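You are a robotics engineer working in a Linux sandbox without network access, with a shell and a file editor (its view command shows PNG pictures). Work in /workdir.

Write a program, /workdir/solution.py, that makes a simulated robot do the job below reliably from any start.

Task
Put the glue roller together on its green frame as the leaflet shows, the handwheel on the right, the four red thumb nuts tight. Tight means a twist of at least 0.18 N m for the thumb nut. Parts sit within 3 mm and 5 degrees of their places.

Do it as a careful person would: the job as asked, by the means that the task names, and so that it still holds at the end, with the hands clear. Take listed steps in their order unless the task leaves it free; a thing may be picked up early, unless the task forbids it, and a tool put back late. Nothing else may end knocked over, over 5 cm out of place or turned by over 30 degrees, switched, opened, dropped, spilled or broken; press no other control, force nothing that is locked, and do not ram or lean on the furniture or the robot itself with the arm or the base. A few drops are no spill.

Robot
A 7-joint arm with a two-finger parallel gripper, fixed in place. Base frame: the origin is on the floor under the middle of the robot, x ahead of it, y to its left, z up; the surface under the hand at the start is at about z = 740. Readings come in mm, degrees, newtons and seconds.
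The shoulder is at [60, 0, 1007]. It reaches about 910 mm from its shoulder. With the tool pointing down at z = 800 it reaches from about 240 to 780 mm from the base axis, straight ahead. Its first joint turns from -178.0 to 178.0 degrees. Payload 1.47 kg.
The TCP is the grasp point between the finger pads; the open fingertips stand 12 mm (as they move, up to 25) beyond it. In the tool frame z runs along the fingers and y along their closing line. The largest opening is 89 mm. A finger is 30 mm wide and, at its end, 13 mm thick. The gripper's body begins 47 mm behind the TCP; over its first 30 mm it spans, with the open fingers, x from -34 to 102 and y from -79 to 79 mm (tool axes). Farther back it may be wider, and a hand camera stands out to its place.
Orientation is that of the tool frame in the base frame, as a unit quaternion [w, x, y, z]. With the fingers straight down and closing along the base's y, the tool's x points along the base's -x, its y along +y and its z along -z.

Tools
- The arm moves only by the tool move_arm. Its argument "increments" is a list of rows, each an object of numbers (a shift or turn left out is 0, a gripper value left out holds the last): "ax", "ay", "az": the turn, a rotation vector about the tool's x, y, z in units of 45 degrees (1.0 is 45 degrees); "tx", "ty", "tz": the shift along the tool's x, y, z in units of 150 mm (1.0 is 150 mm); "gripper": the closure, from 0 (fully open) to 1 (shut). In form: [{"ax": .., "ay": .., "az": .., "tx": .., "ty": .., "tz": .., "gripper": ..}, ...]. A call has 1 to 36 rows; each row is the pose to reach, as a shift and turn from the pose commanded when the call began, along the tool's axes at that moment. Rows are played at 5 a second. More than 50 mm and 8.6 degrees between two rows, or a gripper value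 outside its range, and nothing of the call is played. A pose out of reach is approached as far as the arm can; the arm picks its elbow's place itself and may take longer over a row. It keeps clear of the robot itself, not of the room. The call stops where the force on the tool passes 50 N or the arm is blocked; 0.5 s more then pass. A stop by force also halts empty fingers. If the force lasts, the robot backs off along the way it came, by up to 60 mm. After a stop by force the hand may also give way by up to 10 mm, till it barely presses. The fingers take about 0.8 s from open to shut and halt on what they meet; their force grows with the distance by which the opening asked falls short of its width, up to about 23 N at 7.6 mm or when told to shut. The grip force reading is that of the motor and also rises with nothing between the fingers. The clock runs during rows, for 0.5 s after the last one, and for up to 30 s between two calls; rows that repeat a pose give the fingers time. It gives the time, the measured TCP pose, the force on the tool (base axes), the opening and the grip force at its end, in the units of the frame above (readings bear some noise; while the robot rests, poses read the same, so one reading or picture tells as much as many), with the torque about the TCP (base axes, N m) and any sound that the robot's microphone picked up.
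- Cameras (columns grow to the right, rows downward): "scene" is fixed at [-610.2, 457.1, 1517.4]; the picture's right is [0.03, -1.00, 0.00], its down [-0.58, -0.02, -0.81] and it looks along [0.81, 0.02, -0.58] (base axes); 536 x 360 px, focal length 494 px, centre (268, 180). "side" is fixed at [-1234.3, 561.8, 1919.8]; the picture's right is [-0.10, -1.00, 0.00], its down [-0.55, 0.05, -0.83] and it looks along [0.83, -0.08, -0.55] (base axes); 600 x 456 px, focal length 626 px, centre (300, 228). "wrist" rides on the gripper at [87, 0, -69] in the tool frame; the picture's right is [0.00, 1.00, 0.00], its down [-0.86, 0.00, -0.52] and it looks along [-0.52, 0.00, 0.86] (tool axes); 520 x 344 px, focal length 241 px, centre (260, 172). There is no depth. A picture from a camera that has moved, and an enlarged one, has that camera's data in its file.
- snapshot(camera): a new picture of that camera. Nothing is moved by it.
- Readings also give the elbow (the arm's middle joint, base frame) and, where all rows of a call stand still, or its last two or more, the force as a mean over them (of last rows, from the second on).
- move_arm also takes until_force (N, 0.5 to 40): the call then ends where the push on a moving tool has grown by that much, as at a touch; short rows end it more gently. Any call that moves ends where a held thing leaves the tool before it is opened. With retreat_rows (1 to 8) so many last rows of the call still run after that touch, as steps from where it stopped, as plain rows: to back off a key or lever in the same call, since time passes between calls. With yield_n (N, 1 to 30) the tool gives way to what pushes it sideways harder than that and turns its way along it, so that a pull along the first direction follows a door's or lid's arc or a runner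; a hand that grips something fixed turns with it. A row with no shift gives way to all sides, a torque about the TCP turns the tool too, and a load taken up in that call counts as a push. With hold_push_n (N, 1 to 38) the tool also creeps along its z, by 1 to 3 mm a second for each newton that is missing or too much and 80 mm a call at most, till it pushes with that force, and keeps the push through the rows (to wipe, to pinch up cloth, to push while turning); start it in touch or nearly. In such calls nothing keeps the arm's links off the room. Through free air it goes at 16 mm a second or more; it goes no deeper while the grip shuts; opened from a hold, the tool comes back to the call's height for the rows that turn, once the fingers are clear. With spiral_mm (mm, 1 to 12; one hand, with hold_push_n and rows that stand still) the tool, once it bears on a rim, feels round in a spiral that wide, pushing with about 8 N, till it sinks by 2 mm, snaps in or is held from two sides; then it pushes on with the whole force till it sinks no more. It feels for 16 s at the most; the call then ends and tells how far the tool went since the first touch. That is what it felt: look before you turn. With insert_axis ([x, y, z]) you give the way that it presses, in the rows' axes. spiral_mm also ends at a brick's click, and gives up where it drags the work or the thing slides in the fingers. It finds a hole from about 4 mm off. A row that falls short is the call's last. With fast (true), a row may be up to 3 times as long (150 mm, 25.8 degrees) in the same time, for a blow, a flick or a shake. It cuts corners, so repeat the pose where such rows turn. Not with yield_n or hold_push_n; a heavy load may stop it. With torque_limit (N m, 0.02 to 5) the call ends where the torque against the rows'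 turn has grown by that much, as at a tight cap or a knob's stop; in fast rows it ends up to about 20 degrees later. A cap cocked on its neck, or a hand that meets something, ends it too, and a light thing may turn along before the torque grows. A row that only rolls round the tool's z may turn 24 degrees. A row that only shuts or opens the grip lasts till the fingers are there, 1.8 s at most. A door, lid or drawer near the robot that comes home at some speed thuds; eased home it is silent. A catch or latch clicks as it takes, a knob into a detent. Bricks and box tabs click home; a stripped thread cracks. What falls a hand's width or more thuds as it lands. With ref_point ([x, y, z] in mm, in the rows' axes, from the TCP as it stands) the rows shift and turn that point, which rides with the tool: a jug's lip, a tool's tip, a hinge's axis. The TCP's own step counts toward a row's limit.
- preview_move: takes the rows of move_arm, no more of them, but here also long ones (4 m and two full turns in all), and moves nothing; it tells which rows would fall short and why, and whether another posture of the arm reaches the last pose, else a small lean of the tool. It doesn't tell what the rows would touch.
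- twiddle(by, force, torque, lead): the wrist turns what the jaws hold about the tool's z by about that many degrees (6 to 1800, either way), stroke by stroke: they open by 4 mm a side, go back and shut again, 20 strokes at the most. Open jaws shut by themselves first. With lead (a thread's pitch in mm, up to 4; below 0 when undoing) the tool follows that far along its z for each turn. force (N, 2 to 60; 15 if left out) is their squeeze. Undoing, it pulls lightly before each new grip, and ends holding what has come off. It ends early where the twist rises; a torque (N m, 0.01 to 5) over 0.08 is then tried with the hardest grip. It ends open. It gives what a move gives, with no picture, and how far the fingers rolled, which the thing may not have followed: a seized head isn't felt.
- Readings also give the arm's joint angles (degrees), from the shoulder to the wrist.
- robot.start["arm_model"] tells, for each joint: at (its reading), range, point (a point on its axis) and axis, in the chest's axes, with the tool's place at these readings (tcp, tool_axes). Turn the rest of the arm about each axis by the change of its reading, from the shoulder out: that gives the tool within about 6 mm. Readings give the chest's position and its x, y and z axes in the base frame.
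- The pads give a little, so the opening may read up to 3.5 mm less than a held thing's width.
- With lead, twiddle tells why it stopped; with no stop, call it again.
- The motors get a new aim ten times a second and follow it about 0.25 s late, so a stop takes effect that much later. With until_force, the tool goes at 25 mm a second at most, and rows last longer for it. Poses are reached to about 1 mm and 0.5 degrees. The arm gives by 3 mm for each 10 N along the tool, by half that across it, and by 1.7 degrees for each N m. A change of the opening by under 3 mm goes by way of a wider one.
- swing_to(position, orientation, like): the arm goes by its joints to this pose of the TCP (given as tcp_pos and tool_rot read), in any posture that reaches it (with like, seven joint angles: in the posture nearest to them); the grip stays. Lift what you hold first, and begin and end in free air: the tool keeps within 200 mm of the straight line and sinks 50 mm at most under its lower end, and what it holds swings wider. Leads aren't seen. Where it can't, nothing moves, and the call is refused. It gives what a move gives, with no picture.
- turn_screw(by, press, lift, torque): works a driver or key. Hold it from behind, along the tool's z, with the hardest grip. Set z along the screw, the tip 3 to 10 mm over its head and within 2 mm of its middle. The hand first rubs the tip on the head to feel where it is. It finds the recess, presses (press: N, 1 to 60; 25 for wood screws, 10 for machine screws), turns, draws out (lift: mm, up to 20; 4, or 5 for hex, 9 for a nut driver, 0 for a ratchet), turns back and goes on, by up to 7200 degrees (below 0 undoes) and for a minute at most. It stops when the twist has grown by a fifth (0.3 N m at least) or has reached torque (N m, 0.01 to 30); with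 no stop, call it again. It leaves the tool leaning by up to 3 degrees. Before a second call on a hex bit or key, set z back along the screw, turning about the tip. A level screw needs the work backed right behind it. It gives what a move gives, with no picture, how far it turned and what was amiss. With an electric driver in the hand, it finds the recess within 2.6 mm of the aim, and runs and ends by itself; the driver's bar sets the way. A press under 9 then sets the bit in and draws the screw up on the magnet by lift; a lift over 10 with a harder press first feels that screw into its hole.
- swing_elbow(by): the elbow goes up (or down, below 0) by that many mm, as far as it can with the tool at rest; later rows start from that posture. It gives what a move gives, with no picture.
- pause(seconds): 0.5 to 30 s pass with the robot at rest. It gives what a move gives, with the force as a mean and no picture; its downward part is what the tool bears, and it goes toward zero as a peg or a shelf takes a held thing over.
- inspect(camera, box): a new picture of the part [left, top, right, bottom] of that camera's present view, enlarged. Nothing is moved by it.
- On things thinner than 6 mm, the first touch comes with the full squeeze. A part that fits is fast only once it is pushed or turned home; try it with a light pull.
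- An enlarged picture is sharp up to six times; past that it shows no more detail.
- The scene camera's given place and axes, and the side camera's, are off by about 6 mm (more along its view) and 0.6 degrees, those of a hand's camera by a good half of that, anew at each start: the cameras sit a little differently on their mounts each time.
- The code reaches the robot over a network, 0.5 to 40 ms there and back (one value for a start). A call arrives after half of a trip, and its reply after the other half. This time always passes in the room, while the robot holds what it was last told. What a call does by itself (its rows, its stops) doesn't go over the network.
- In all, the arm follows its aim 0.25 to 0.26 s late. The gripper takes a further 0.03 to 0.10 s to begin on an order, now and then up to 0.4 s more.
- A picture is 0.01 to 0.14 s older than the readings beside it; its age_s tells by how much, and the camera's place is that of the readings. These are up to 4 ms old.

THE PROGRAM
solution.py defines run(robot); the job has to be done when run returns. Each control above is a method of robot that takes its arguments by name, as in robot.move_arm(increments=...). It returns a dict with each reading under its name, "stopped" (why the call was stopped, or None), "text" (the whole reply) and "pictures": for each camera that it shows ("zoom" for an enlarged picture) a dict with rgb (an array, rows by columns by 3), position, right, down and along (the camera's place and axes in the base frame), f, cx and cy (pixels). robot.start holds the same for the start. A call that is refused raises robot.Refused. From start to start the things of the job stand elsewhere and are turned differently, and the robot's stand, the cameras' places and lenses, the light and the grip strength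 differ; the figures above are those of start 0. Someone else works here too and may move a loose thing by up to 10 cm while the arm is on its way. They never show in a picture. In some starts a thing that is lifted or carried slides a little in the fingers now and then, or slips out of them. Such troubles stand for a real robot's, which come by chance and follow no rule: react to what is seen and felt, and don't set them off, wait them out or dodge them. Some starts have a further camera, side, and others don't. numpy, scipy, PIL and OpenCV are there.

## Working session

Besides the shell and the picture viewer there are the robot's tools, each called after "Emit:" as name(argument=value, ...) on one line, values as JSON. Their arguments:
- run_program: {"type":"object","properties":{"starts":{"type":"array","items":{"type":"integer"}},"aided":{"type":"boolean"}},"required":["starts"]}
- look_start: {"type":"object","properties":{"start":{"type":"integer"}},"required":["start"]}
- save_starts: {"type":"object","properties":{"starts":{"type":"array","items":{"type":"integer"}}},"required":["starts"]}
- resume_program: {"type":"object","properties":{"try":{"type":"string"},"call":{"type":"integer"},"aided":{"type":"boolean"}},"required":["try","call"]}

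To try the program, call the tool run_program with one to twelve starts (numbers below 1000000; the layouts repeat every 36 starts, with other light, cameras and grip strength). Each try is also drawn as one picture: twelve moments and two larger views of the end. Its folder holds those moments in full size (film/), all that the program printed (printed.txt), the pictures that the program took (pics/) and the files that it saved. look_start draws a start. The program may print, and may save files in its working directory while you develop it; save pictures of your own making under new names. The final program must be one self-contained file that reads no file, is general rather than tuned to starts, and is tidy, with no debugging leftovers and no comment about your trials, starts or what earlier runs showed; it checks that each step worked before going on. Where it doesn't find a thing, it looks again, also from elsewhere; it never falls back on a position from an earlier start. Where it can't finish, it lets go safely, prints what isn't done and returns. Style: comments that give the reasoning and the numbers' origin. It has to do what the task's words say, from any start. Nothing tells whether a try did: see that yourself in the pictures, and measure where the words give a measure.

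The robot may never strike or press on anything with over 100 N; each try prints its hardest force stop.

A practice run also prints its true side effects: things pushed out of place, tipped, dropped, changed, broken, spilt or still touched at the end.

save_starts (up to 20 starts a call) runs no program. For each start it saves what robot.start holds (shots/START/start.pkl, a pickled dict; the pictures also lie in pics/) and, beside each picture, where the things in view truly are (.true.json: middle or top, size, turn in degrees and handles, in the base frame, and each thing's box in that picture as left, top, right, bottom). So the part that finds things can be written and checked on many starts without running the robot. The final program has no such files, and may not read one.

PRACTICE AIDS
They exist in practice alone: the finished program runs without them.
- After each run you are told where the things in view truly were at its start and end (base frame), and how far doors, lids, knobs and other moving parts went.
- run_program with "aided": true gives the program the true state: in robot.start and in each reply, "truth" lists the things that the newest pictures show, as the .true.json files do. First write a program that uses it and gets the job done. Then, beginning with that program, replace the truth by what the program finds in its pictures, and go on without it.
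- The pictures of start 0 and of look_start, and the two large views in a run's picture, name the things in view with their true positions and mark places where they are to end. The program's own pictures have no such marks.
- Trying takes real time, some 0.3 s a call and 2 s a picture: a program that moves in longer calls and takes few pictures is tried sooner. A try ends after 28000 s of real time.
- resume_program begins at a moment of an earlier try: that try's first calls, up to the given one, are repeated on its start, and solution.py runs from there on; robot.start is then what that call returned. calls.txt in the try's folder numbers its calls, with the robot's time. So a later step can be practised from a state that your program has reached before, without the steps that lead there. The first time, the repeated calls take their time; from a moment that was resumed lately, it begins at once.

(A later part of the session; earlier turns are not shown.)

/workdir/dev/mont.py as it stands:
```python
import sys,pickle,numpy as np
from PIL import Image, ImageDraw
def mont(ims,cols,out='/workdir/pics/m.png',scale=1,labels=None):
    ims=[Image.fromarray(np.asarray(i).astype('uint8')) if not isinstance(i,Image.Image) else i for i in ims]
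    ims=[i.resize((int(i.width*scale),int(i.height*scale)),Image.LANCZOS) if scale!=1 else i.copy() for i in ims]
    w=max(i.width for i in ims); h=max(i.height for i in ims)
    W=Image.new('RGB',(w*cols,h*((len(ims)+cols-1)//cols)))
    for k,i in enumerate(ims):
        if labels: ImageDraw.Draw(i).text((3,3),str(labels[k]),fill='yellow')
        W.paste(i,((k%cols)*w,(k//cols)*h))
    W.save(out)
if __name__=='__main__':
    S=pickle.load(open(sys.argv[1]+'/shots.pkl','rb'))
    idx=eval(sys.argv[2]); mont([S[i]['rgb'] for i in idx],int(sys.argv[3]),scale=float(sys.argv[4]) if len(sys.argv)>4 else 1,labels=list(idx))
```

```bash
cd /workdir && cat src/70_skills.py src/80_job.py dev/hook.py dev/off.py
```

```text
# ---------------------------------------------------------------- taking and fitting parts

GIVE = .15         # mm that the arm gives sideways for each newton
TIGHT = .18        # N m, as the task asks
TIGHTEN_TO = .3    # N m: a good margin over that, and about what the pads can pass on


class Fitter(Surveyor):
    """Takes parts, and sets them on their seats or down on the bench."""

    def shift(self, by, **options):
        """A move from the present aim; in touch with something, that is what counts."""
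        return self.arm.move(pose(by) @ self.arm.aim, **options)

    def take(self, plan):
        arm, thing, grip = self.arm, plan.thing, plan.grip
        kind, T = thing.kind, thing.T @ grip.T
        arm.fingers(grip.width + 2 * plan.play)
        self.travel(raised(T, LIFT_OFF))
        self.last_look(thing)
        thing.examined = False
        thing.failed.append(grip.T)  # until it has proved itself
        if arm.move(raised(T, 30), stride=5, until_force=3) or (
                arm.move(T, stride=2.5, until_force=3) and norm((arm.at - T)[:3, 3]) > 1.5):
            raise Trouble(f"the fingers met something on the way to the {kind.name}")
        arm.fingers(0)
        if abs(arm.gap - grip.width) > 2.5:
            gap = arm.gap
            arm.fingers(grip.width + 2 * plan.play)
            raise Trouble(f"the fingers closed to {gap:.0f} mm on the {kind.name}, not {grip.width:.0f}")
        self.held, self.width = thing, grip.width
        self.hold = self.centred(inv(arm.at) @ thing.T, inv(grip.T))
        self.carry(self.shift(30 * UP, stride=3, until_force=15))
        self.carry(arm.go(raised(T, LIFT_OFF), stride=10))
        thing.failed.pop()

    def last_look(self, thing):
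        """Someone may have moved the thing, or another next to it, while the hand was on its way."""
        kind, others = thing.kind, self.world.bodies(thing)
        view = self.shoot(thing.skin)
        seen = fit(kind.shape, thing.T, [view], (3, 2, 1.5), (3, 3, .1, .1, .1, 3), others)
        match = agreement(kind, seen, [view], others)
        note('last look', d6(inv(thing.T) @ seen), match); keep(view, [thing.body], 'last', others)
        if match is not None and (match < FOUND - .15 or norm((seen - thing.T)[:3, 3]) > 2.5):
            raise Lost([thing], f"the {kind.name} is no longer where it was seen")
        self.check_around(thing)

    @staticmethod
    def centred(hold, like):
        """The pads square a thing up between them: of its pose in the tool only
        x, z and the turn about y stay free; the rest is as in `like`."""
        turn = turn_of(hold @ inv(like))[1]
        T = spin(1, turn) @ like
        T[[0, 2], 3] = hold[[0, 2], 3]
        return T

    def holding(self):
        return self.held is not None and abs(self.arm.gap - self.width) < 2.5

    def carry(self, stopped=None):
        """Checks, after a move, that the thing is still in the fingers and has come along."""
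        if not self.holding():
            raise Trouble(f"the {self.held.kind.name} slipped out of the fingers")
        if stopped:
            raise Trouble(f"the {self.held.kind.name} caught on something: {stopped}")

    def check_hold(self):
        """Looks where the held thing now sits, since it may have slid or swung between the pads."""
        arm, kind, tries = self.arm, self.held.kind, []
        view = self.shoot(place(arm.at @ self.hold, kind.shape.skin))
        pivot = pose((0, 0, tip_depth(self.width) - 6))
        for swing, slide in itertools.product((0, 12, -12, 25, -25), (0, 6)):
            if best_of(tries)[0] < GOOD - .1:
                start = arm.at @ pose((0, 0, slide)) @ pivot @ spin(1, swing) @ inv(pivot) @ self.hold
                seen = fit(kind.shape, start, [view], (4, 3, 2, 1.5, 1, 1, .7), (5, .5, 3, .3, 8, .3),
                           axes=arm.at[:3, :3])
                tries.append(((agreement(kind, seen, [view]) or 0) - .05 * bool(tries), seen))
        match, seen = best_of(tries)
        note('in hand', d6(inv(arm.at) @ seen @ inv(self.hold)), match, len(tries)); keep(view, [(kind.shape, seen)], 'hold')
        if match > GONE:
            self.hold = self.centred(inv(arm.at) @ seen, self.hold)

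    def press_down(self, to, force=4):
        """Lowers the held thing's origin to that height; returns how far above it it stopped."""
        def height():
            return (self.arm.at @ self.hold)[2, 3] - to

        if height() < 12 or not self.shift(-(height() - 6) * UP, stride=3, until_force=force):
            self.shift(-height() * UP, stride=1, until_force=force)
        self.carry()
        return height()

    def offset_from(self, goal):
        return (self.arm.at @ self.hold - goal)[:3, 3] * [1, 1, 0]

    def home_in(self, goal, height):
        """Brings the held thing to that height over its goal. A move lands up
        to a millimetre or two off, but the readings are true: the last
        stretch is made in steps, each of which takes out the miss of the one before."""
        self.carry(self.arm.go(raised(goal, height + 6) @ inv(self.hold), stride=8))
        for _ in range(3):
            note('home', self.offset_from(goal))
            self.carry(self.shift(-self.offset_from(goal) - 2 * UP, stride=1.5))
        note('homed', self.offset_from(goal))

    def feel_about(self, radius, back=np.zeros(3)):
        """Shifts by `back` and circles with a light push, so that the thing
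        drops into a guide whose rim it stands on."""
        start = pose(back - UP) @ self.arm.aim  # 1 mm is a push of 3 N
        circle = [pose((x, y, 0)) @ start for x, y in ring((0, 0), radius, 12)]
        self.arm.play([start] * 2 + circle + circle[:1] + [start] * 3)

    def ease(self):
        """Gives way to what pushes the held thing aside."""
        push = self.arm.force * [1, 1, 0]
        if norm(push) > 1.5:
            self.shift(np.clip(GIVE * push, -1.5, 1.5))

    def insert(self, step, goal):
        """Lowers the held part onto its seat, feeling its way into the guides, and lets go."""
        arm, kind = self.arm, step.kind
        # The wiper is only 2 mm shorter than the posts are apart. Turned
        # askew it passes between them with 3 mm to spare at each end.
        askew = spin(2, 14 * (kind is WIPER))
        clear = 133 if kind is WIPER else step.rise + 10
        self.carry(self.travel(raised(goal, max(clear, 175 - step.seat[2])) @ askew @ inv(self.hold)))
        self.check_hold()
        T = goal @ inv(self.hold)
        fall = self.world.space(self.held).lift_needed(hand_boxes(self.width, RELEASE_PLAY), T, 1)
        note('fall', fall)
        if fall > step.fall + 3 or arm.posture(T)[0] > .99:
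            raise Trouble(f"the {kind.name} has slid in the fingers too far to be seated")
        if kind is WIPER:
            self.carry(arm.go(raised(goal, clear) @ askew @ inv(self.hold), stride=5))
            if self.press_down(goal[2, 3] + step.rise + 7, 2.5) > 1.5:
                raise Trouble("the wiper bar does not pass between the posts")
            self.carry(arm.move(raised(T, step.rise + 7), swing=2))
            self.ease()
        else:
            self.home_in(goal, step.rise + 4)
        depth = fall or -1.5
        for radius in (.6, .9, 1.3, .6, 1.8, 2.4, 0):
            above = self.press_down(goal[2, 3] + depth) + depth
            note('down', d6(inv(goal) @ arm.at @ self.hold), self.world.frame.T[:3, :3].T @ arm.force)
            if above < (7.5 if kind is NUT else fall + 1.5):  # a nut's thread starts 5 mm up
                return self.let_go(goal)
            on_rim = above > step.rise - 1.5
            self.feel_about(radius, -self.offset_from(goal) * on_rim)
            if not on_rim:
                self.ease()
        raise Trouble(f"the {kind.name} sticks {above:.0f} mm above its seat")

    def set_down(self, goal):
        """Puts the held thing on the bench, by feel."""
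        T = goal @ inv(self.hold)
        self.carry(self.travel(raised(T, LIFT_OFF)))
        self.press_down(goal[2, 3] - 2, 3)
        self.held.aside = True
        self.let_go(goal)

    def let_go(self, T):
        """Opens the fingers, with the thing believed at T, and draws them up and away."""
        thing, arm = self.held, self.arm
        arm.fingers(self.width + 2 * RELEASE_PLAY)
        thing.T, self.held = T, None
        if self.shift(30 * UP, stride=3, until_force=6):
            raise Trouble(f"the fingers caught on the {thing.kind.name}")

    def check_seat(self, step, thing):
        """Looks from two sides how a part sits; one that has stuck is somewhere up its guide."""
        kind, goal, others = thing.kind, step.goal_for(thing, self.world), self.world.bodies(thing)
        thing.T, views, tries = goal, [], []
        for elevation in (60, 50, 75):
            views.append(self.look_at(thing.skin, elevation, thing, views))
            if len(views) > 1:
                tries = []
                for dz in np.arange(0, step.rise + 8, 8):
                    if best_of(tries)[0] < GOOD - .1:
                        P = fit(kind.shape, raised(goal, dz), views, (5, 4, 3, 2, 1.5, 1, 1), (3, 3, 5, 3, 3, 3), others)
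                        tries.append(((agreement(kind, P, views, others) or 0) - .05 * bool(dz), P))
                if best_of(tries)[0] > FOUND:
                    break
        match, seen = best_of(tries)
        note('seat', d6(inv(goal) @ seen), match, len(views)); keep(views[0], [(kind.shape, seen)], 'seat', others)
        if match < FOUND - .15:
            raise Lost([thing], f"the {kind.name} is not to be seen on its seat")
        seen = raised(seen, .5)  # bright edges bloom outward, which makes things look that much lower
        x, y, z = (seen - goal)[:3, 3]
        tilt = norm(turn_of(inv(goal) @ seen) * [1, 1, kind is not NUT])
        seated = np.hypot(x, y) < 2.8 and -3.5 < z < 2 and tilt < 4.5  # the seat itself keeps a part from being low
        thing.T, thing.examined = goal if seated else seen, True
        return seated

    def tighten(self, nut):
        """Screws a nut down its stud; returns the greatest twist that it was felt to bear."""
        arm = self.arm
        # The fingertips stay 8 mm over the bridge bar, and sink 3 mm in a call.
        spot = np.r_[nut.T[:2, 3], self.world.level + STEPS[-1].seat[2] + 8 + tip_depth(26)]
        T = min((tool_pose(spot, heading) for heading in range(0, 360, 15)), key=lambda T: abs(arm.posture(T)[1]))
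        arm.fingers(42)
        self.travel(raised(T, 40))
        if arm.move(T, stride=2.5, until_force=3):
            raise Trouble("the fingers met something on the way to a thumb nut")
        twists = []
        for _ in range(8):  # a call makes two and a half turns, and the thread has five and a half
            stopped = arm.twiddle(by=1800, lead=1, torque=TIGHTEN_TO)
            note('twiddle', stopped, arm.reply.get('fingers rolled'), arm.reply.get('strokes'), arm.at[2, 3] - spot[2], arm.reply.get('sound'))
            if stopped:
                told = re.search(r"(\d\.\d+) N m", stopped)
                twists.append(TIGHTEN_TO if "torque asked" in stopped else float(told[1]) if told else 0)
                if twists[-1] > TIGHT + .06 or len(twists) == 4:
                    break
            arm.fingers(42)
            arm.go(tool_pose(spot, heading_and_lean(arm.at)[0]), stride=3)
        arm.fingers(42)
        self.shift(40 * UP, stride=4, until_force=6)
        return max(twists, default=0)


# ---------------------------------------------------------------- the job

class Job(Fitter):
    """Works through the leaflet, and puts right what goes wrong on the way."""

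    def do(self, step):
        trouble, troubles = None, 0
        for _ in range(40):
            try:
                if trouble:
                    self.recover(trouble)
                    trouble = None
                if self.advance(step):
                    return
            except (Trouble, self.robot.Refused) as new:
                print(f"{step.kind.name}: {new}")
                trouble, troubles = new, troubles + 1
                if troubles == 8:
                    break
        raise Trouble(f"the {step.kind.name} could not be fitted")

    def advance(self, step):
        """One look or move toward a step; returns whether it is done."""
        world, kind = self.world, step.kind
        parts = [t for t in world.loose() if t.kind is kind]
        if not parts:
            self.find([kind], self.uncovered)
            if world.lacks(kind) + sum(t.kind is kind and t.home for t in world.things) == kind.count:
                raise Trouble(f"no {kind.name} is to be seen")
            return False
        for thing in parts:
            if step.is_over_seat(thing, world) and (kind is NUT or not thing.examined):
                thing.home = self.check_seat(step, thing) if kind is not NUT else self.screw_on(step, thing)
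                return thing.home
        if not any(t.examined for t in parts):
            self.examine(max(parts, key=lambda t: abs(t.T[2, 2])))
        plan, to_seat = plan_step(self.arm, world, step)
        if not plan.thing.examined:
            self.examine(plan.thing)
            return False
        note('plan', plan.thing.kind.name, 'seat' if to_seat else 'aside', plan.cost, plan.play, plan.grip.width)
        origin = plan.thing.middle
        self.take(plan)
        if to_seat:
            self.insert(step, plan.goal)
        else:
            self.set_down(plan.goal)
        if plan.thing.kind is FEED:
            self.look_under(origin)
        return False

    def look_under(self, spot):
        """The feed table may have hidden small parts, and those it lay on may have shifted."""
        world = self.world
        self.uncovered = spot
        under = [t for t in world.loose() if norm((t.middle - spot)[:2]) < FEED.radius + 15 and t.kind.radius < 25]
        world.things = [t for t in world.things if t not in under]
        if any(map(world.lacks, PARTS)):
            self.find([kind for kind in PARTS for _ in range(world.lacks(kind))], spot)

    def screw_on(self, step, nut):
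        if not nut.examined:
            self.check_seat(step, nut)
        nut.examined = False
        twist = self.tighten(nut)
        if not self.check_seat(step, nut) or twist < TIGHT:
            raise Trouble(f"a thumb nut is not down and tight; it bore {twist:.2f} N m")
        return True

    def recover(self, trouble):
        """Draws back, frees the hand, and finds what has gone astray."""
        arm, world, thing = self.arm, self.world, self.held
        lost = [t for t in getattr(trouble, "things", []) if t in world.things]
        near = lost[0].middle if lost else arm.at[:3, 3]
        world.things = [t for t in world.things if t not in lost]
        if thing and not self.holding():
            thing.T, self.held = arm.at @ self.hold, None
            if not any(step.kind is thing.kind and step.is_over_seat(thing, world) for step in STEPS):
                world.things.remove(thing)
                lost.append(thing)
        if arm.at[2, 3] < world.level + CRUISE + 60:
            self.shift(40 * UP, stride=3, until_force=15)
        if self.held:
            self.put_away()
        if lost:
            self.find([t.kind for t in lost], near)

    def put_away(self):
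        """Sets the held thing down, as it is held, in a free place."""
        arm, world, thing = self.arm, self.world, self.held
        space, boxes = world.space(thing), hand_boxes(self.width, RELEASE_PLAY)
        for goals in free_places(arm, world, thing) + [[thing.T]]:
            tools = np.array([goal @ inv(self.hold) for goal in goals])
            costs = posture_costs(arm, tools)
            for i in np.argsort(costs)[:np.isfinite(costs).sum()]:
                if space.lift_needed(boxes, tools[i], 1.5) < 4:
                    return self.set_down(goals[i])
        self.set_down(thing.T)

    def stand_clear(self):
        """Frees the hand, if it still holds something, and takes it up out of the way."""
        try:
            if self.holding():
                self.put_away()
            self.held = None
            if self.world:
                for T in self.way_out(self.arm.aim, self.world.space()):
                    self.arm.go(raised(T, 0), stride=15)
                self.open_wide()
        except (Trouble, self.robot.Refused) as trouble:
            print(f"Could not take the hand clear: {trouble}")


def run(robot):
    job, todo = Job(robot), list(STEPS)
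    try:
        job.survey()
        job.uncovered = job.world.frame.middle
        while todo:
            note('==', todo[0].kind.name, job.arm.reply['time'])
            job.do(todo[0])
            todo.pop(0)
        # Tightening one nut may have eased the other on its bridge bar.
        twists = [job.tighten(t) for t in job.world.things if t.kind is NUT]
        print("The glue roller is together; the thumb nuts bore", ", ".join(f"{t:.2f}" for t in twists), "N m.")
    except (Trouble, robot.Refused) as trouble:
        print(f"Stopped: {trouble}. Not done:", ", ".join(s.kind.name for s in todo) or "the nuts' last check")
    job.stand_clear()
import pickle,time
np.set_printoptions(suppress=True,precision=2,linewidth=200)
KINDS={k.name:k for k in PARTS}
def true_pose(t):
    k=KINDS[t['name']]; return pose(t['centre'],(0,0,t['yaw']))@pose(-k.shape.middle)
WOODEN_RESTS=[CRADLE,REST_UNDER[WIPER],REST_UNDER[BRIDGE],FEED_REST]
def true_world(truth,F):
    W=World(Thing(FRAME,F))
    for t in truth:
        if t['name'] in KINDS: W.things.append(Thing(KINDS[t['name']],true_pose(t)))
    for k,p in zip([0,0,1,2,3],[(-280,-80),(-280,5),(0,120),(360,100),(400,-45)]): W.things.append(Thing(WOODEN_RESTS[k],F@pose((*p,0))))
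    W.clutter=place(F,[(x,158+z*.305,z) for x in range(-575,-140,5) for z in range(0,295,5)])
    W.walls=[(F[:3,1],F[:3,1]@F[:3,3]+295),(F[:3,0],F[:3,0]@F[:3,3]+726)]
    W.top=np.array([[-620,640],[-160,270.]])
    return W
def frame_of(truth):
    w=[t for t in truth if t['name']=='orange wiper bar'][0]
    return pose([*w['centre'][:2],740],(0,0,w['yaw']))@pose((0,-120,0))
NPIC=[0]
def keep(view,items,name,others=()):
    im=np.ascontiguousarray(np.clip(view.rgb/view.balance,0,255).astype('uint8'))
    for sh,T in items:
        P=place(T,sh.points[sh.edges_seen(place(inv(T),view.eye),900)]); P=P[view.shows(P,others)]
        for q in view.project(P): cv2.circle(im,(int(round(q[0]*8)),int(round(q[1]*8))),5,(255,0,255),-1,cv2.LINE_AA,3)
    cv2.imwrite(f'v{NPIC[0]:03d}_{name}.jpg',im[...,::-1]); note('#v',NPIC[0]); NPIC[0]+=1
def d6(T): return np.r_[T[:3,3],turn_of(T)].round(1).tolist()
def note(*a): print('  ',*[round(float(x),2) if isinstance(x,(float,np.floating)) else x for x in a])
_go=Arm.go
def _go2(self,goal,**o):
    a=self.aim.copy()
    try: return _go(self,goal,**o)
    except Trouble as e:
        note('GO FAILED',str(e),'from',a[:3,3],heading_and_lean(a),'to',goal[:3,3],heading_and_lean(goal),'posture',self.posture(goal),'at',self.at[:3,3],heading_and_lean(self.at),self.reply['joint angles'],self.force,self.gap); raise
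Arm.go=_go2

_read=Arm.read; STAT=dict(aside=0,swings=0,back=0)
def _read2(self,reply):
    r=_read(self,reply)
    if hasattr(self,'span'):
        STAT['aside']=max(STAT['aside'],round(self.elbow_aside())); STAT['back']=max(STAT['back'],round(float(self.posture(self.at)[2])))
        t=reply.get('text','')
        for l in t.split('\n'):
            if any(w in l.lower() for w in ('sound','heard','thud','crack','click')) and not l.startswith('truth'): note('SOUND',l[:150])
        if reply.get('stopped') and 'as much as was asked' not in reply['stopped'] and 'push' not in reply['stopped'] and 'touch' not in reply['stopped'] and 'twist' not in reply['stopped']: note('STOP',reply['stopped'][:170],'gap',self.gap,self.at[:3,3])
    return r
Arm.read=_read2
_re=Arm.raise_elbow
def _re2(self):
    a=self.elbow_aside(); _re(self)
    if a>70: STAT['swings']+=1; note('elbow',a,'->',self.elbow_aside())
Arm.raise_elbow=_re2
_survey=Surveyor.survey
def _survey2(self):
    _survey(self); note('found',len(self.world.things),'lacks',[k.name for k in PARTS if self.world.lacks(k)],d6(self.mount))
Surveyor.survey=_survey2
_find=Surveyor.find
def _find2(self,kinds,near):
    old=list(self.world.things); _find(self,kinds,near)
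    note('FIND',[k.name for k in kinds],'->',[(t.kind.name,d6(inv(self.world.frame.T)@t.T),round(t.match,2)) for t in self.world.things if t not in old])
Surveyor.find=_find2
_run=run
LOG=[]
def note(*a):
    s=' '.join(str(round(float(x),2) if isinstance(x,(float,np.floating)) else x) for x in a); LOG.append(s)
    with open('log.txt','a') as f: f.write(s+'\n')
_print=print
def print(*a): note('PRINT',*a); _print(*a)

import io,os
ALLK={k.name:k for k in PARTS+[FRAME]+WOODEN_RESTS}
def dump_state(job,path):
    W=job.world; th=lambda t:{**t.__dict__,'kind':t.kind.name}
    pickle.dump(dict(frame=th(W.frame),things=[th(t) for t in W.things],world={k:v for k,v in W.__dict__.items() if k not in('frame','things')},
        job={k:v for k,v in job.__dict__.items() if k in('mount','balance','bench','uncovered')},arm={k:v for k,v in job.arm.__dict__.items() if k not in('robot','reply')}),open(path,'wb'))
def load_state(job,path):
    S=pickle.load(open(path,'rb'))
    def th(d):
        t=Thing(ALLK[d['kind']],d['T']); t.__dict__.update({**d,'kind':t.kind}); return t
    job.world=World(th(S['frame'])); job.world.things=[th(d) for d in S['things']]; job.world.__dict__.update(S['world']); job.__dict__.update(S['job']); job.arm.__dict__.update(S['arm'])
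class Timed:
    def __init__(s,r): s.r=r; s.t=Counter(); s.n=Counter(); s.start=r.start; s.Refused=r.Refused
    def __getattr__(s,k):
        def f(**a):
            t=time.time()
            try: return getattr(s.r,k)(**a)
            finally: s.t[k]+=time.time()-t; s.n[k]+=1
        return f
_do=Job.do; SKIP=[0]
def _do2(self,step):
    i=STEPS.index(step)
    if i<SKIP[0]: return
    dump_state(self,f'state{i}.pkl'); note('checkpoint',i,'call',sum(self.robot.n.values()),'real',round(time.time()-T0)); return _do(self,step)
Job.do=_do2
T0=time.time()
def run(robot):
    robot=Timed(robot)
    if 'RESUME' in globals():
        path,SKIP[0],start=RESUME; robot.start={**pickle.load(open(f'/workdir/shots/{start%36}/start.pkl','rb')),**{k:v for k,v in robot.start.items() if k!='pictures'}}
        Surveyor.survey=lambda self:load_state(self,f'/workdir/{path}/state{SKIP[0]}.pkl')
    try: _run(robot)
    finally: _print(STAT,round(time.time()-T0),{k:(robot.n[k],round(v)) for k,v in robot.t.items()})
import sys,glob,pickle,time; sys.path.insert(0,'/workdir/dev')
from mont import mont
for f in sorted(glob.glob('/workdir/src/*.py')): exec(compile(open(f).read(),f,'exec'))
np.set_printoptions(suppress=True,precision=2,linewidth=170)
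KINDS={k.name:k for k in [BRASS,TROUGH,STEEL,FEED,WIPER,SPACER,RUBBER,BLACK,BRIDGE,NUT]}
allT=pickle.load(open('/workdir/dev/allT.pkl','rb'))
def true_pose(t):
    k=KINDS[t['name']]; return pose(t['centre'],(0,0,t['yaw']))@pose(-k.shape.middle)
def overlay(view,items,scale=1.5,others=(),raw=False):
    im=cv2.resize(np.clip(view.rgb/view.balance,0,255).astype('uint8'),None,fx=scale,fy=scale,interpolation=cv2.INTER_CUBIC)
    for sh,T in items:
        P=place(T,sh.points[sh.edges_seen(place(inv(T),view.eye),900)]); P=P[view.shows(P,others)]
        for q in (view.project(P)+.5)*scale-.5: cv2.circle(im,(int(round(q[0]*8)),int(round(q[1]*8))),5,(255,0,255),-1,cv2.LINE_AA,3)
    return im
def mkview(p,mount=np.eye(4)): return View(p,mount,(fingers_shape(round(p['gap'])),p['at']))
WOODEN_RESTS=[CRADLE,REST_UNDER[WIPER],REST_UNDER[BRIDGE],FEED_REST]
def true_world(truth,F):
    W=World(Thing(FRAME,F))
    for t in truth:
        if t['name'] in KINDS: W.things.append(Thing(KINDS[t['name']],true_pose(t)))
    for k,p in zip([0,0,1,2,3],[(-280,-80),(-280,5),(0,120),(360,100),(400,-45)]): W.things.append(Thing(WOODEN_RESTS[k],F@pose((*p,0))))
    W.clutter=place(F,[(x,158+z*.305,z) for x in range(-575,-140,5) for z in range(0,295,5)])
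    W.walls=[(F[:3,1],F[:3,1]@F[:3,3]+295),(F[:3,0],F[:3,0]@F[:3,3]+726)]
    W.top=np.array([[-620,640],[-160,270.]])
    return W
def frame_of(truth):
    w=[t for t in truth if t['name']=='orange wiper bar'][0]
    return pose([*w['centre'][:2],740],(0,0,w['yaw']))@pose((0,-120,0))
def load_scan(d):
    F,top,walls,clutter,vs=pickle.load(open(d+'/scan.pkl','rb')); views=[]
    for x in vs:
        v=View.__new__(View); v.__dict__.update(x); v.rgb=(x['rgb']*v.balance).astype(np.float32); v.fingers=[(fingers_shape(89),x['fingers'])]; v.maps={}; views.append(v)
    W=World(Thing(FRAME,F)); W.top,W.walls,W.clutter=top,walls,clutter
    h=Surveyor.__new__(Surveyor); h.world=W; h.bench=np.zeros(BENCH_GRID.shape[:2],bool); h.map_bench(views); h.map_leaflet()
    return W,views
import json
from PIL import Image
ALLK={k.name:k for k in PARTS+[FRAME]+WOODEN_RESTS}
def load_world(path):
    S=pickle.load(open(path,'rb'))
    def th(d):
        t=Thing(ALLK[d['kind']],d['T']); t.__dict__.update({**d,'kind':t.kind}); return t
    W=World(th(S['frame'])); W.things=[th(d) for d in S['things']]; W.__dict__.update(S['world']); return W,S
_small={}
def raw_of(d,n):
    sm=lambda f:cv2.resize(cv2.imread(f),(52,34),interpolation=cv2.INTER_AREA).astype(float)
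    if d not in _small: pics=sorted(glob.glob(d+'/pics/*zoom.png')); _small[d]=pics,np.array([sm(f) for f in pics])
    pics,small=_small[d]; return pics[np.abs(small-sm(glob.glob(f'{d}/v{int(n):03d}*')[0])).mean((1,2,3)).argmin()]
def view_of(f,mount,gap=89):
    j=json.load(open(f[:-3]+'json')); j['rgb']=np.array(Image.open(f).convert('RGB')); v=View(j,mount)
    return v
def arm_of(s):
    class R: start=pickle.load(open(f'/workdir/shots/{s%36}/start.pkl','rb'))
    return Arm(R)
def d6(T): return np.r_[T[:3,3],turn_of(T)].round(1)
```

```bash
cd /workdir && cat dev/st2.sh dev/stest.py dev/ptest.py build.sh; ls runs | tr '\n' ' '; ls dev; ls runs/021_start42/*.pkl | tr '\n' ' '
```

```text
export OMP_NUM_THREADS=1 OPENBLAS_NUM_THREADS=1
a=(); b=(); i=0; for d in "$@"; do if ((i%2)); then b+=($d); else a+=($d); fi; i=$((i+1)); done
python3 dev/stest.py "${a[@]}" > /tmp/o1 2>&1 & python3 dev/stest.py "${b[@]}" > /tmp/o2 2>&1; wait; cat /tmp/o1 /tmp/o2
exec(open('/workdir/dev/off.py').read())
import re
for d in sys.argv[1:]:
    s=int(re.search(r'start(\d+)',d).group(1))%36
    W,views=load_scan(d); t=time.time(); search(W,views); add_rests(W,views); t=time.time()-t
    F=W.frame.T; out=[]; used=set()
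    for tr in allT[s]:
        if tr['name'] not in KINDS: continue
        k=KINDS[tr['name']]; c=[x for x in W.things if x.kind is k]
        if not c: out.append('MISSING '+k.name); continue
        x=min(c,key=lambda x:norm(x.middle-tr['centre'])); used.add(id(x)); e=x.middle-tr['centre']; a=(bearing(x.T[:,0])-tr['yaw']+k.period/2)%k.period-k.period/2
        if norm(e)>2.5 or abs(a)>4 or x.match<.75: out.append(f"{k.name[:6]} e{e.round(1)} a{a:.0f} m{x.match:.2f} tilt{np.degrees(np.arccos(abs(x.T[2,2]))):.0f}")
    ex=[f"{x.kind.name[:6]}{place(inv(F),x.middle).round()[:2]} {getattr(x,'match',0):.2f}" for x in W.things if id(x) not in used]
    print(d,s,f'{t:.0f}s',len(W.things),'|',' | '.join(out),'\n     extra:',' '.join(ex))
exec(open('/workdir/dev/off.py').read())
class R: pass
for s in eval(sys.argv[1]):
    r=R(); r.start=pickle.load(open(f'shots/{s}/start.pkl','rb')); arm=Arm(r)
    F=frame_of(allT[s]); W=true_world(allT[s],F); out=[]; t0=time.time()
    W.leaflet[(BENCH_GRID[0,:,0]>-575)&(BENCH_GRID[0,:,0]<-140)]=158; W.top=np.array([[-620,620],[-160,270.]])
    for t in W.loose():
        if t.kind is FEED and t.T[2,3]>742: t.T[2,3]=757.5
    for st in STEPS:
        if not [t for t in W.loose() if t.kind is st.kind]: continue
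        for k in range(5):
            t=time.time()
            try: p,final=plan_step(arm,W,st)
            except Trouble as e:
                th=[t for t in W.loose() if t.kind is st.kind][0]; out.append(f'FAIL {st.kind.name[:5]} at {place(inv(F),th.middle)[:2].round()}'); th.T=F@pose(st.seat); th.home=True; break
            th=p.thing; T=th.T@p.grip.T; T2=p.goal@p.grip.T
            if not final or p.cost>30 or len(sys.argv)>2: out.append(f"{st.kind.name[:5]}:{'seat' if final else 'park '+th.kind.name[:5]} {place(inv(F),th.middle)[:2].round().astype(int)}->{place(inv(F),p.goal[:3,3])[:2].round().astype(int)} c{p.cost:.0f} p{p.play} w{p.grip.width:.0f} l{np.degrees(np.arccos(min(1,-T[2,2]))):.0f} {time.time()-t:.0f}s")
            th.T=p.goal; th.aside=True
            if final: th.home=True; break
        else: out.append('LOOP')
    print(s,f'{time.time()-t0:.0f}s',' | '.join(out),flush=True)
#!/bin/bash
# usage: build.sh [dev files...]  -> solution.py
cd /workdir; cat src/*.py "$@" > solution.py; python3 -m py_compile solution.py
003_start0 004_start4 005_start4 006_start4 007_start4 008_start0 008_start16 008_start6 008_start8 009_start0 010_start1 011_start1 011_start2 012_start1 013_start1 014_start1 015_start1 016_start1 017_start16 017_start6 018_start16 019_start38 019_start44 019_start47 019_start52 019_start58 019_start61 019_start68 019_start71 020_start42 020_start52 021_start42 021_start43 021_start52 021_start66 allT.pkl
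dtest.py
e1.py
e2.py
e3.py
e4.py
e5.py
e6.py
e7.py
e8.py
e9.py
explib.py
geo.py
hook.py
mont.py
mv.py
off.py
pfit.py
ptest.py
raw.py
st2.sh
stest.py
tri.py
runs/021_start42/state0.pkl runs/021_start42/state1.pkl runs/021_start42/state2.pkl runs/021_start42/state3.pkl runs/021_start42/state4.pkl 
```

```bash
cd /workdir && grep -v '^#v\|^home \|^elbow' runs/021_start42/log.txt | cut -c1-220 | tail -60
```

```text
in hand [0.3, -0.0, 0.4, 0.2, 0.1, -0.1] 0.89 1
fall 34.9
homed [0.41 0.21 0.  ]
down [-0.5, -0.4, 35.0, 0.0, -0.1, 0.1] [-0.43 -1.4   1.71]
seat [-0.2, -0.3, 0.3, -0.2, 0.3, 0.2] 0.97 2
== glue trough 287.3
checkpoint 2 call 151 real 196
examined glue trough [0.1, -0.3, -0.9, 0.2, -0.7, -0.1] 0.8 1 [-206.3, 85.8, -1.0, -1.0, -0.4, -176.5]
plan glue trough aside 5.43 8 2
last look [-0.3, -0.6, 0.0, -0.0, -0.0, -0.0] 0.62
examined glue trough [-1.8, 3.4, -1.0, 1.2, 0.9, -0.2] 0.72 1 [488.6, 126.2, -0.7, 0.2, 1.6, 89.8]
plan glue trough seat 5.2 8 58
last look [0.7, 0.1, -0.0, 0.0, -0.0, -0.4] 0.54
in hand [-1.7, -0.2, 1.3, -0.1, -0.4, -0.0] 0.49 10
fall 0.0
homed [0.72 0.35 0.  ]
down [-0.7, -0.0, 1.2, 0.2, 0.2, -0.1] [-0.  -0.9 -0.3]
seat [0.3, -0.7, -1.4, 0.1, -0.1, -0.0] 0.8 2
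== steel glue roller 419.8
checkpoint 3 call 213 real 251
examined steel glue roller [0.5, 0.4, -0.0, -0.0, -0.0, -0.0] 0.77 1 [-279.9, -80.1, 37.8, 0.0, -0.0, 0.1]
plan steel glue roller seat 8.77 8 44
last look [0.3, -0.1, 0.0, -0.0, -0.0, -0.3] 0.7
in hand [-2.3, 0.1, -0.0, -0.0, 0.1, -0.1] 0.76 1
fall 0.0
homed [ 0.51 -1.18  0.  ]
down [-0.4, 0.5, 5.3, 0.3, 0.1, 0.1] [ 0.   0.1 -5. ]
down [-0.2, 0.1, 0.7, 0.1, 0.2, -0.2] [-0.16  0.48 -3.26]
seat [-2.2, -0.5, -0.2, 0.0, 0.0, 0.1] 0.8 2
== feed table 497.6
checkpoint 4 call 250 real 283
examined feed table [-0.5, -0.3, -0.0, -0.0, 0.0, 0.1] 0.93 1 [166.1, 115.1, 15.3, -3.2, 19.0, 130.6]
examined black bearing block [-0.1, -0.2, -0.8, -0.4, 0.1, 0.3] 0.94 1 [141.5, -104.3, -0.8, 0.1, 0.6, -175.9]
plan black bearing block aside 4.44 8 34
last look [0.1, 0.3, -0.0, 0.0, 0.0, 0.1] 0.98
examined thumb nut [-0.2, -0.8, -1.0, -1.6, 0.8, -1.1] 0.95 1 [154.6, 54.0, -0.9, -1.8, -1.1, 109.9]
plan thumb nut aside 8.86 8 26.2
last look [0.2, -0.7, -0.1, -0.0, -0.0, 0.7] 0.98
examined rubber roller [-0.4, -0.4, -0.0, 0.0, 0.0, -0.0] 0.92 1 [-279.8, 6.2, 37.9, -0.0, -0.0, 180.0]
plan rubber roller aside 4.05 8 44
last look [0.3, -0.0, -0.0, 0.0, -0.0, 0.1] 0.82
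plan feed table aside 11.06 9 11
STOP stopped in row 3: the held thing left the tool; the commanded pose is now the measured one gap 28.8 [384.6 454.6 852.3]
GO FAILED the arm was stopped: stopped in row 3: the held thing left the tool; the commanded pose is now the measured one from [380.05 450.2  816.1 ] (np.float64(-89.91901657954148), array([-0.04,  0.12,  0.  ])) to [380
PRINT feed table: the arm was stopped: stopped in row 3: the held thing left the tool; the commanded pose is now the measured one
plan feed table aside 11.06 9 11
last look [0.3, -0.1, 0.1, 0.1, -0.0, -0.1] 0.89
FIND ['thumb nut', 'thumb nut'] -> [('thumb nut', [132.1, 111.9, 0.1, -0.0, -0.0, 107.5], np.float64(0.94))]
examined feed table [-2.5, 6.1, 9.9, -23.3, -0.9, 3.3] 0.85 1 [258.1, 98.5, 10.1, -18.8, 17.5, -85.4]
examined white spacer block [-0.5, 0.0, -0.9, 0.2, 0.0, 0.8] 0.94 1 [201.5, -83.9, -0.9, 0.1, -0.2, -167.9]
plan white spacer block aside 2.67 8 20
last look [0.2, -0.3, -0.0, 0.0, 0.0, -0.1] 0.95
PRINT feed table: there is no room to take hold of the feed table and seat it
PRINT feed table: there is no room to take hold of the feed table and seat it
PRINT feed table: there is no room to take hold of the feed table and seat it
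PRINT feed table: there is no room to take hold of the feed table and seat it
PRINT feed table: there is no room to take hold of the feed table and seat it
PRINT feed table: there is no room to take hold of the feed table and seat it
PRINT feed table: there is no room to take hold of the feed table and seat it
PRINT Stopped: the feed table could not be fitted. Not done: feed table, orange wiper bar, white spacer block, white spacer block, rubber roller, black bearing block, black bearing block, bridge bar, bridge bar, thumb nu
```

```bash
cd /workdir && grep -n -A1 'trough\|in hand\|last look' runs/021_start42/log.txt | sed -n 1,60p | cut -c1-140 | grep -B1 '#v' | head -60; cat dev/raw.py
```

```text
13:last look [-0.1, 1.0, -0.0, 0.0, 0.0, 0.1] 0.95
14-#v 1
15:in hand [-0.2, -0.1, 1.4, 0.5, 0.9, -0.0] 0.88 1
16-#v 2
--
34:last look [0.1, -0.6, -0.0, 0.0, -0.0, 0.2] 0.96
35-#v 5
36:in hand [0.3, -0.0, 0.4, 0.2, 0.1, -0.1] 0.89 1
37-#v 6
--
49:examined glue trough [0.1, -0.3, -0.9, 0.2, -0.7, -0.1] 0.8 1 [-206.3, 85.8, -1.0, -1.0, -0.4, -176.5]
50-#v 8
--
52:last look [-0.3, -0.6, 0.0, -0.0, -0.0, -0.0] 0.62
53-#v 9
54:examined glue trough [-1.8, 3.4, -1.0, 1.2, 0.9, -0.2] 0.72 1 [488.6, 126.2, -0.7, 0.2, 1.6, 89.8]
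55-#v 10
--
57:last look [0.7, 0.1, -0.0, 0.0, -0.0, -0.4] 0.54
58-#v 11
59:in hand [-1.7, -0.2, 1.3, -0.1, -0.4, -0.0] 0.49 10
60-#v 12
--
74:last look [0.3, -0.1, 0.0, -0.0, -0.0, -0.3] 0.7
75-#v 15
76:in hand [-2.3, 0.1, -0.0, -0.0, 0.1, -0.1] 0.76 1
77-#v 16
--
95:last look [0.1, 0.3, -0.0, 0.0, 0.0, 0.1] 0.98
96-#v 20
--
100:last look [0.2, -0.7, -0.1, -0.0, -0.0, 0.7] 0.98
101-#v 22
--
105:last look [0.3, -0.0, -0.0, 0.0, -0.0, 0.1] 0.82
106-#v 24
--
112:last look [0.3, -0.1, 0.1, 0.1, -0.0, -0.1] 0.89
113-#v 25
--
126:last look [0.2, -0.3, -0.0, 0.0, 0.0, -0.1] 0.95
127-#v 28
# raw.py RUN vNNN... -> montage of the raw pictures behind overlays
import sys,glob,cv2,numpy as np; sys.path.insert(0,'/workdir/dev')
from mont import *
d=sys.argv[1]; pics=glob.glob(d+'/pics/*zoom.png'); sm=lambda f:cv2.resize(cv2.imread(f),(52,34),interpolation=cv2.INTER_AREA).astype(float); small=np.array([sm(f) for f in pics]); out=[]
for n in sys.argv[4:]:
    v=glob.glob(f'{d}/v{int(n):03d}*')[0]; f=pics[np.abs(small-sm(v)).mean((1,2,3)).argmin()]; print(v,f); out+=[Image.open(f).convert('RGB'),Image.open(v)]
mont(out,int(sys.argv[2]),scale=float(sys.argv[3]))
```

```bash
cd /workdir && python3 dev/raw.py runs/021_start42 2 1.4 10 11 12
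```

```text
runs/021_start42/v010_examine.jpg runs/021_start42/pics/214_zoom.png
runs/021_start42/v011_last.jpg runs/021_start42/pics/217_zoom.png
runs/021_start42/v012_hold.jpg runs/021_start42/pics/230_zoom.png
```

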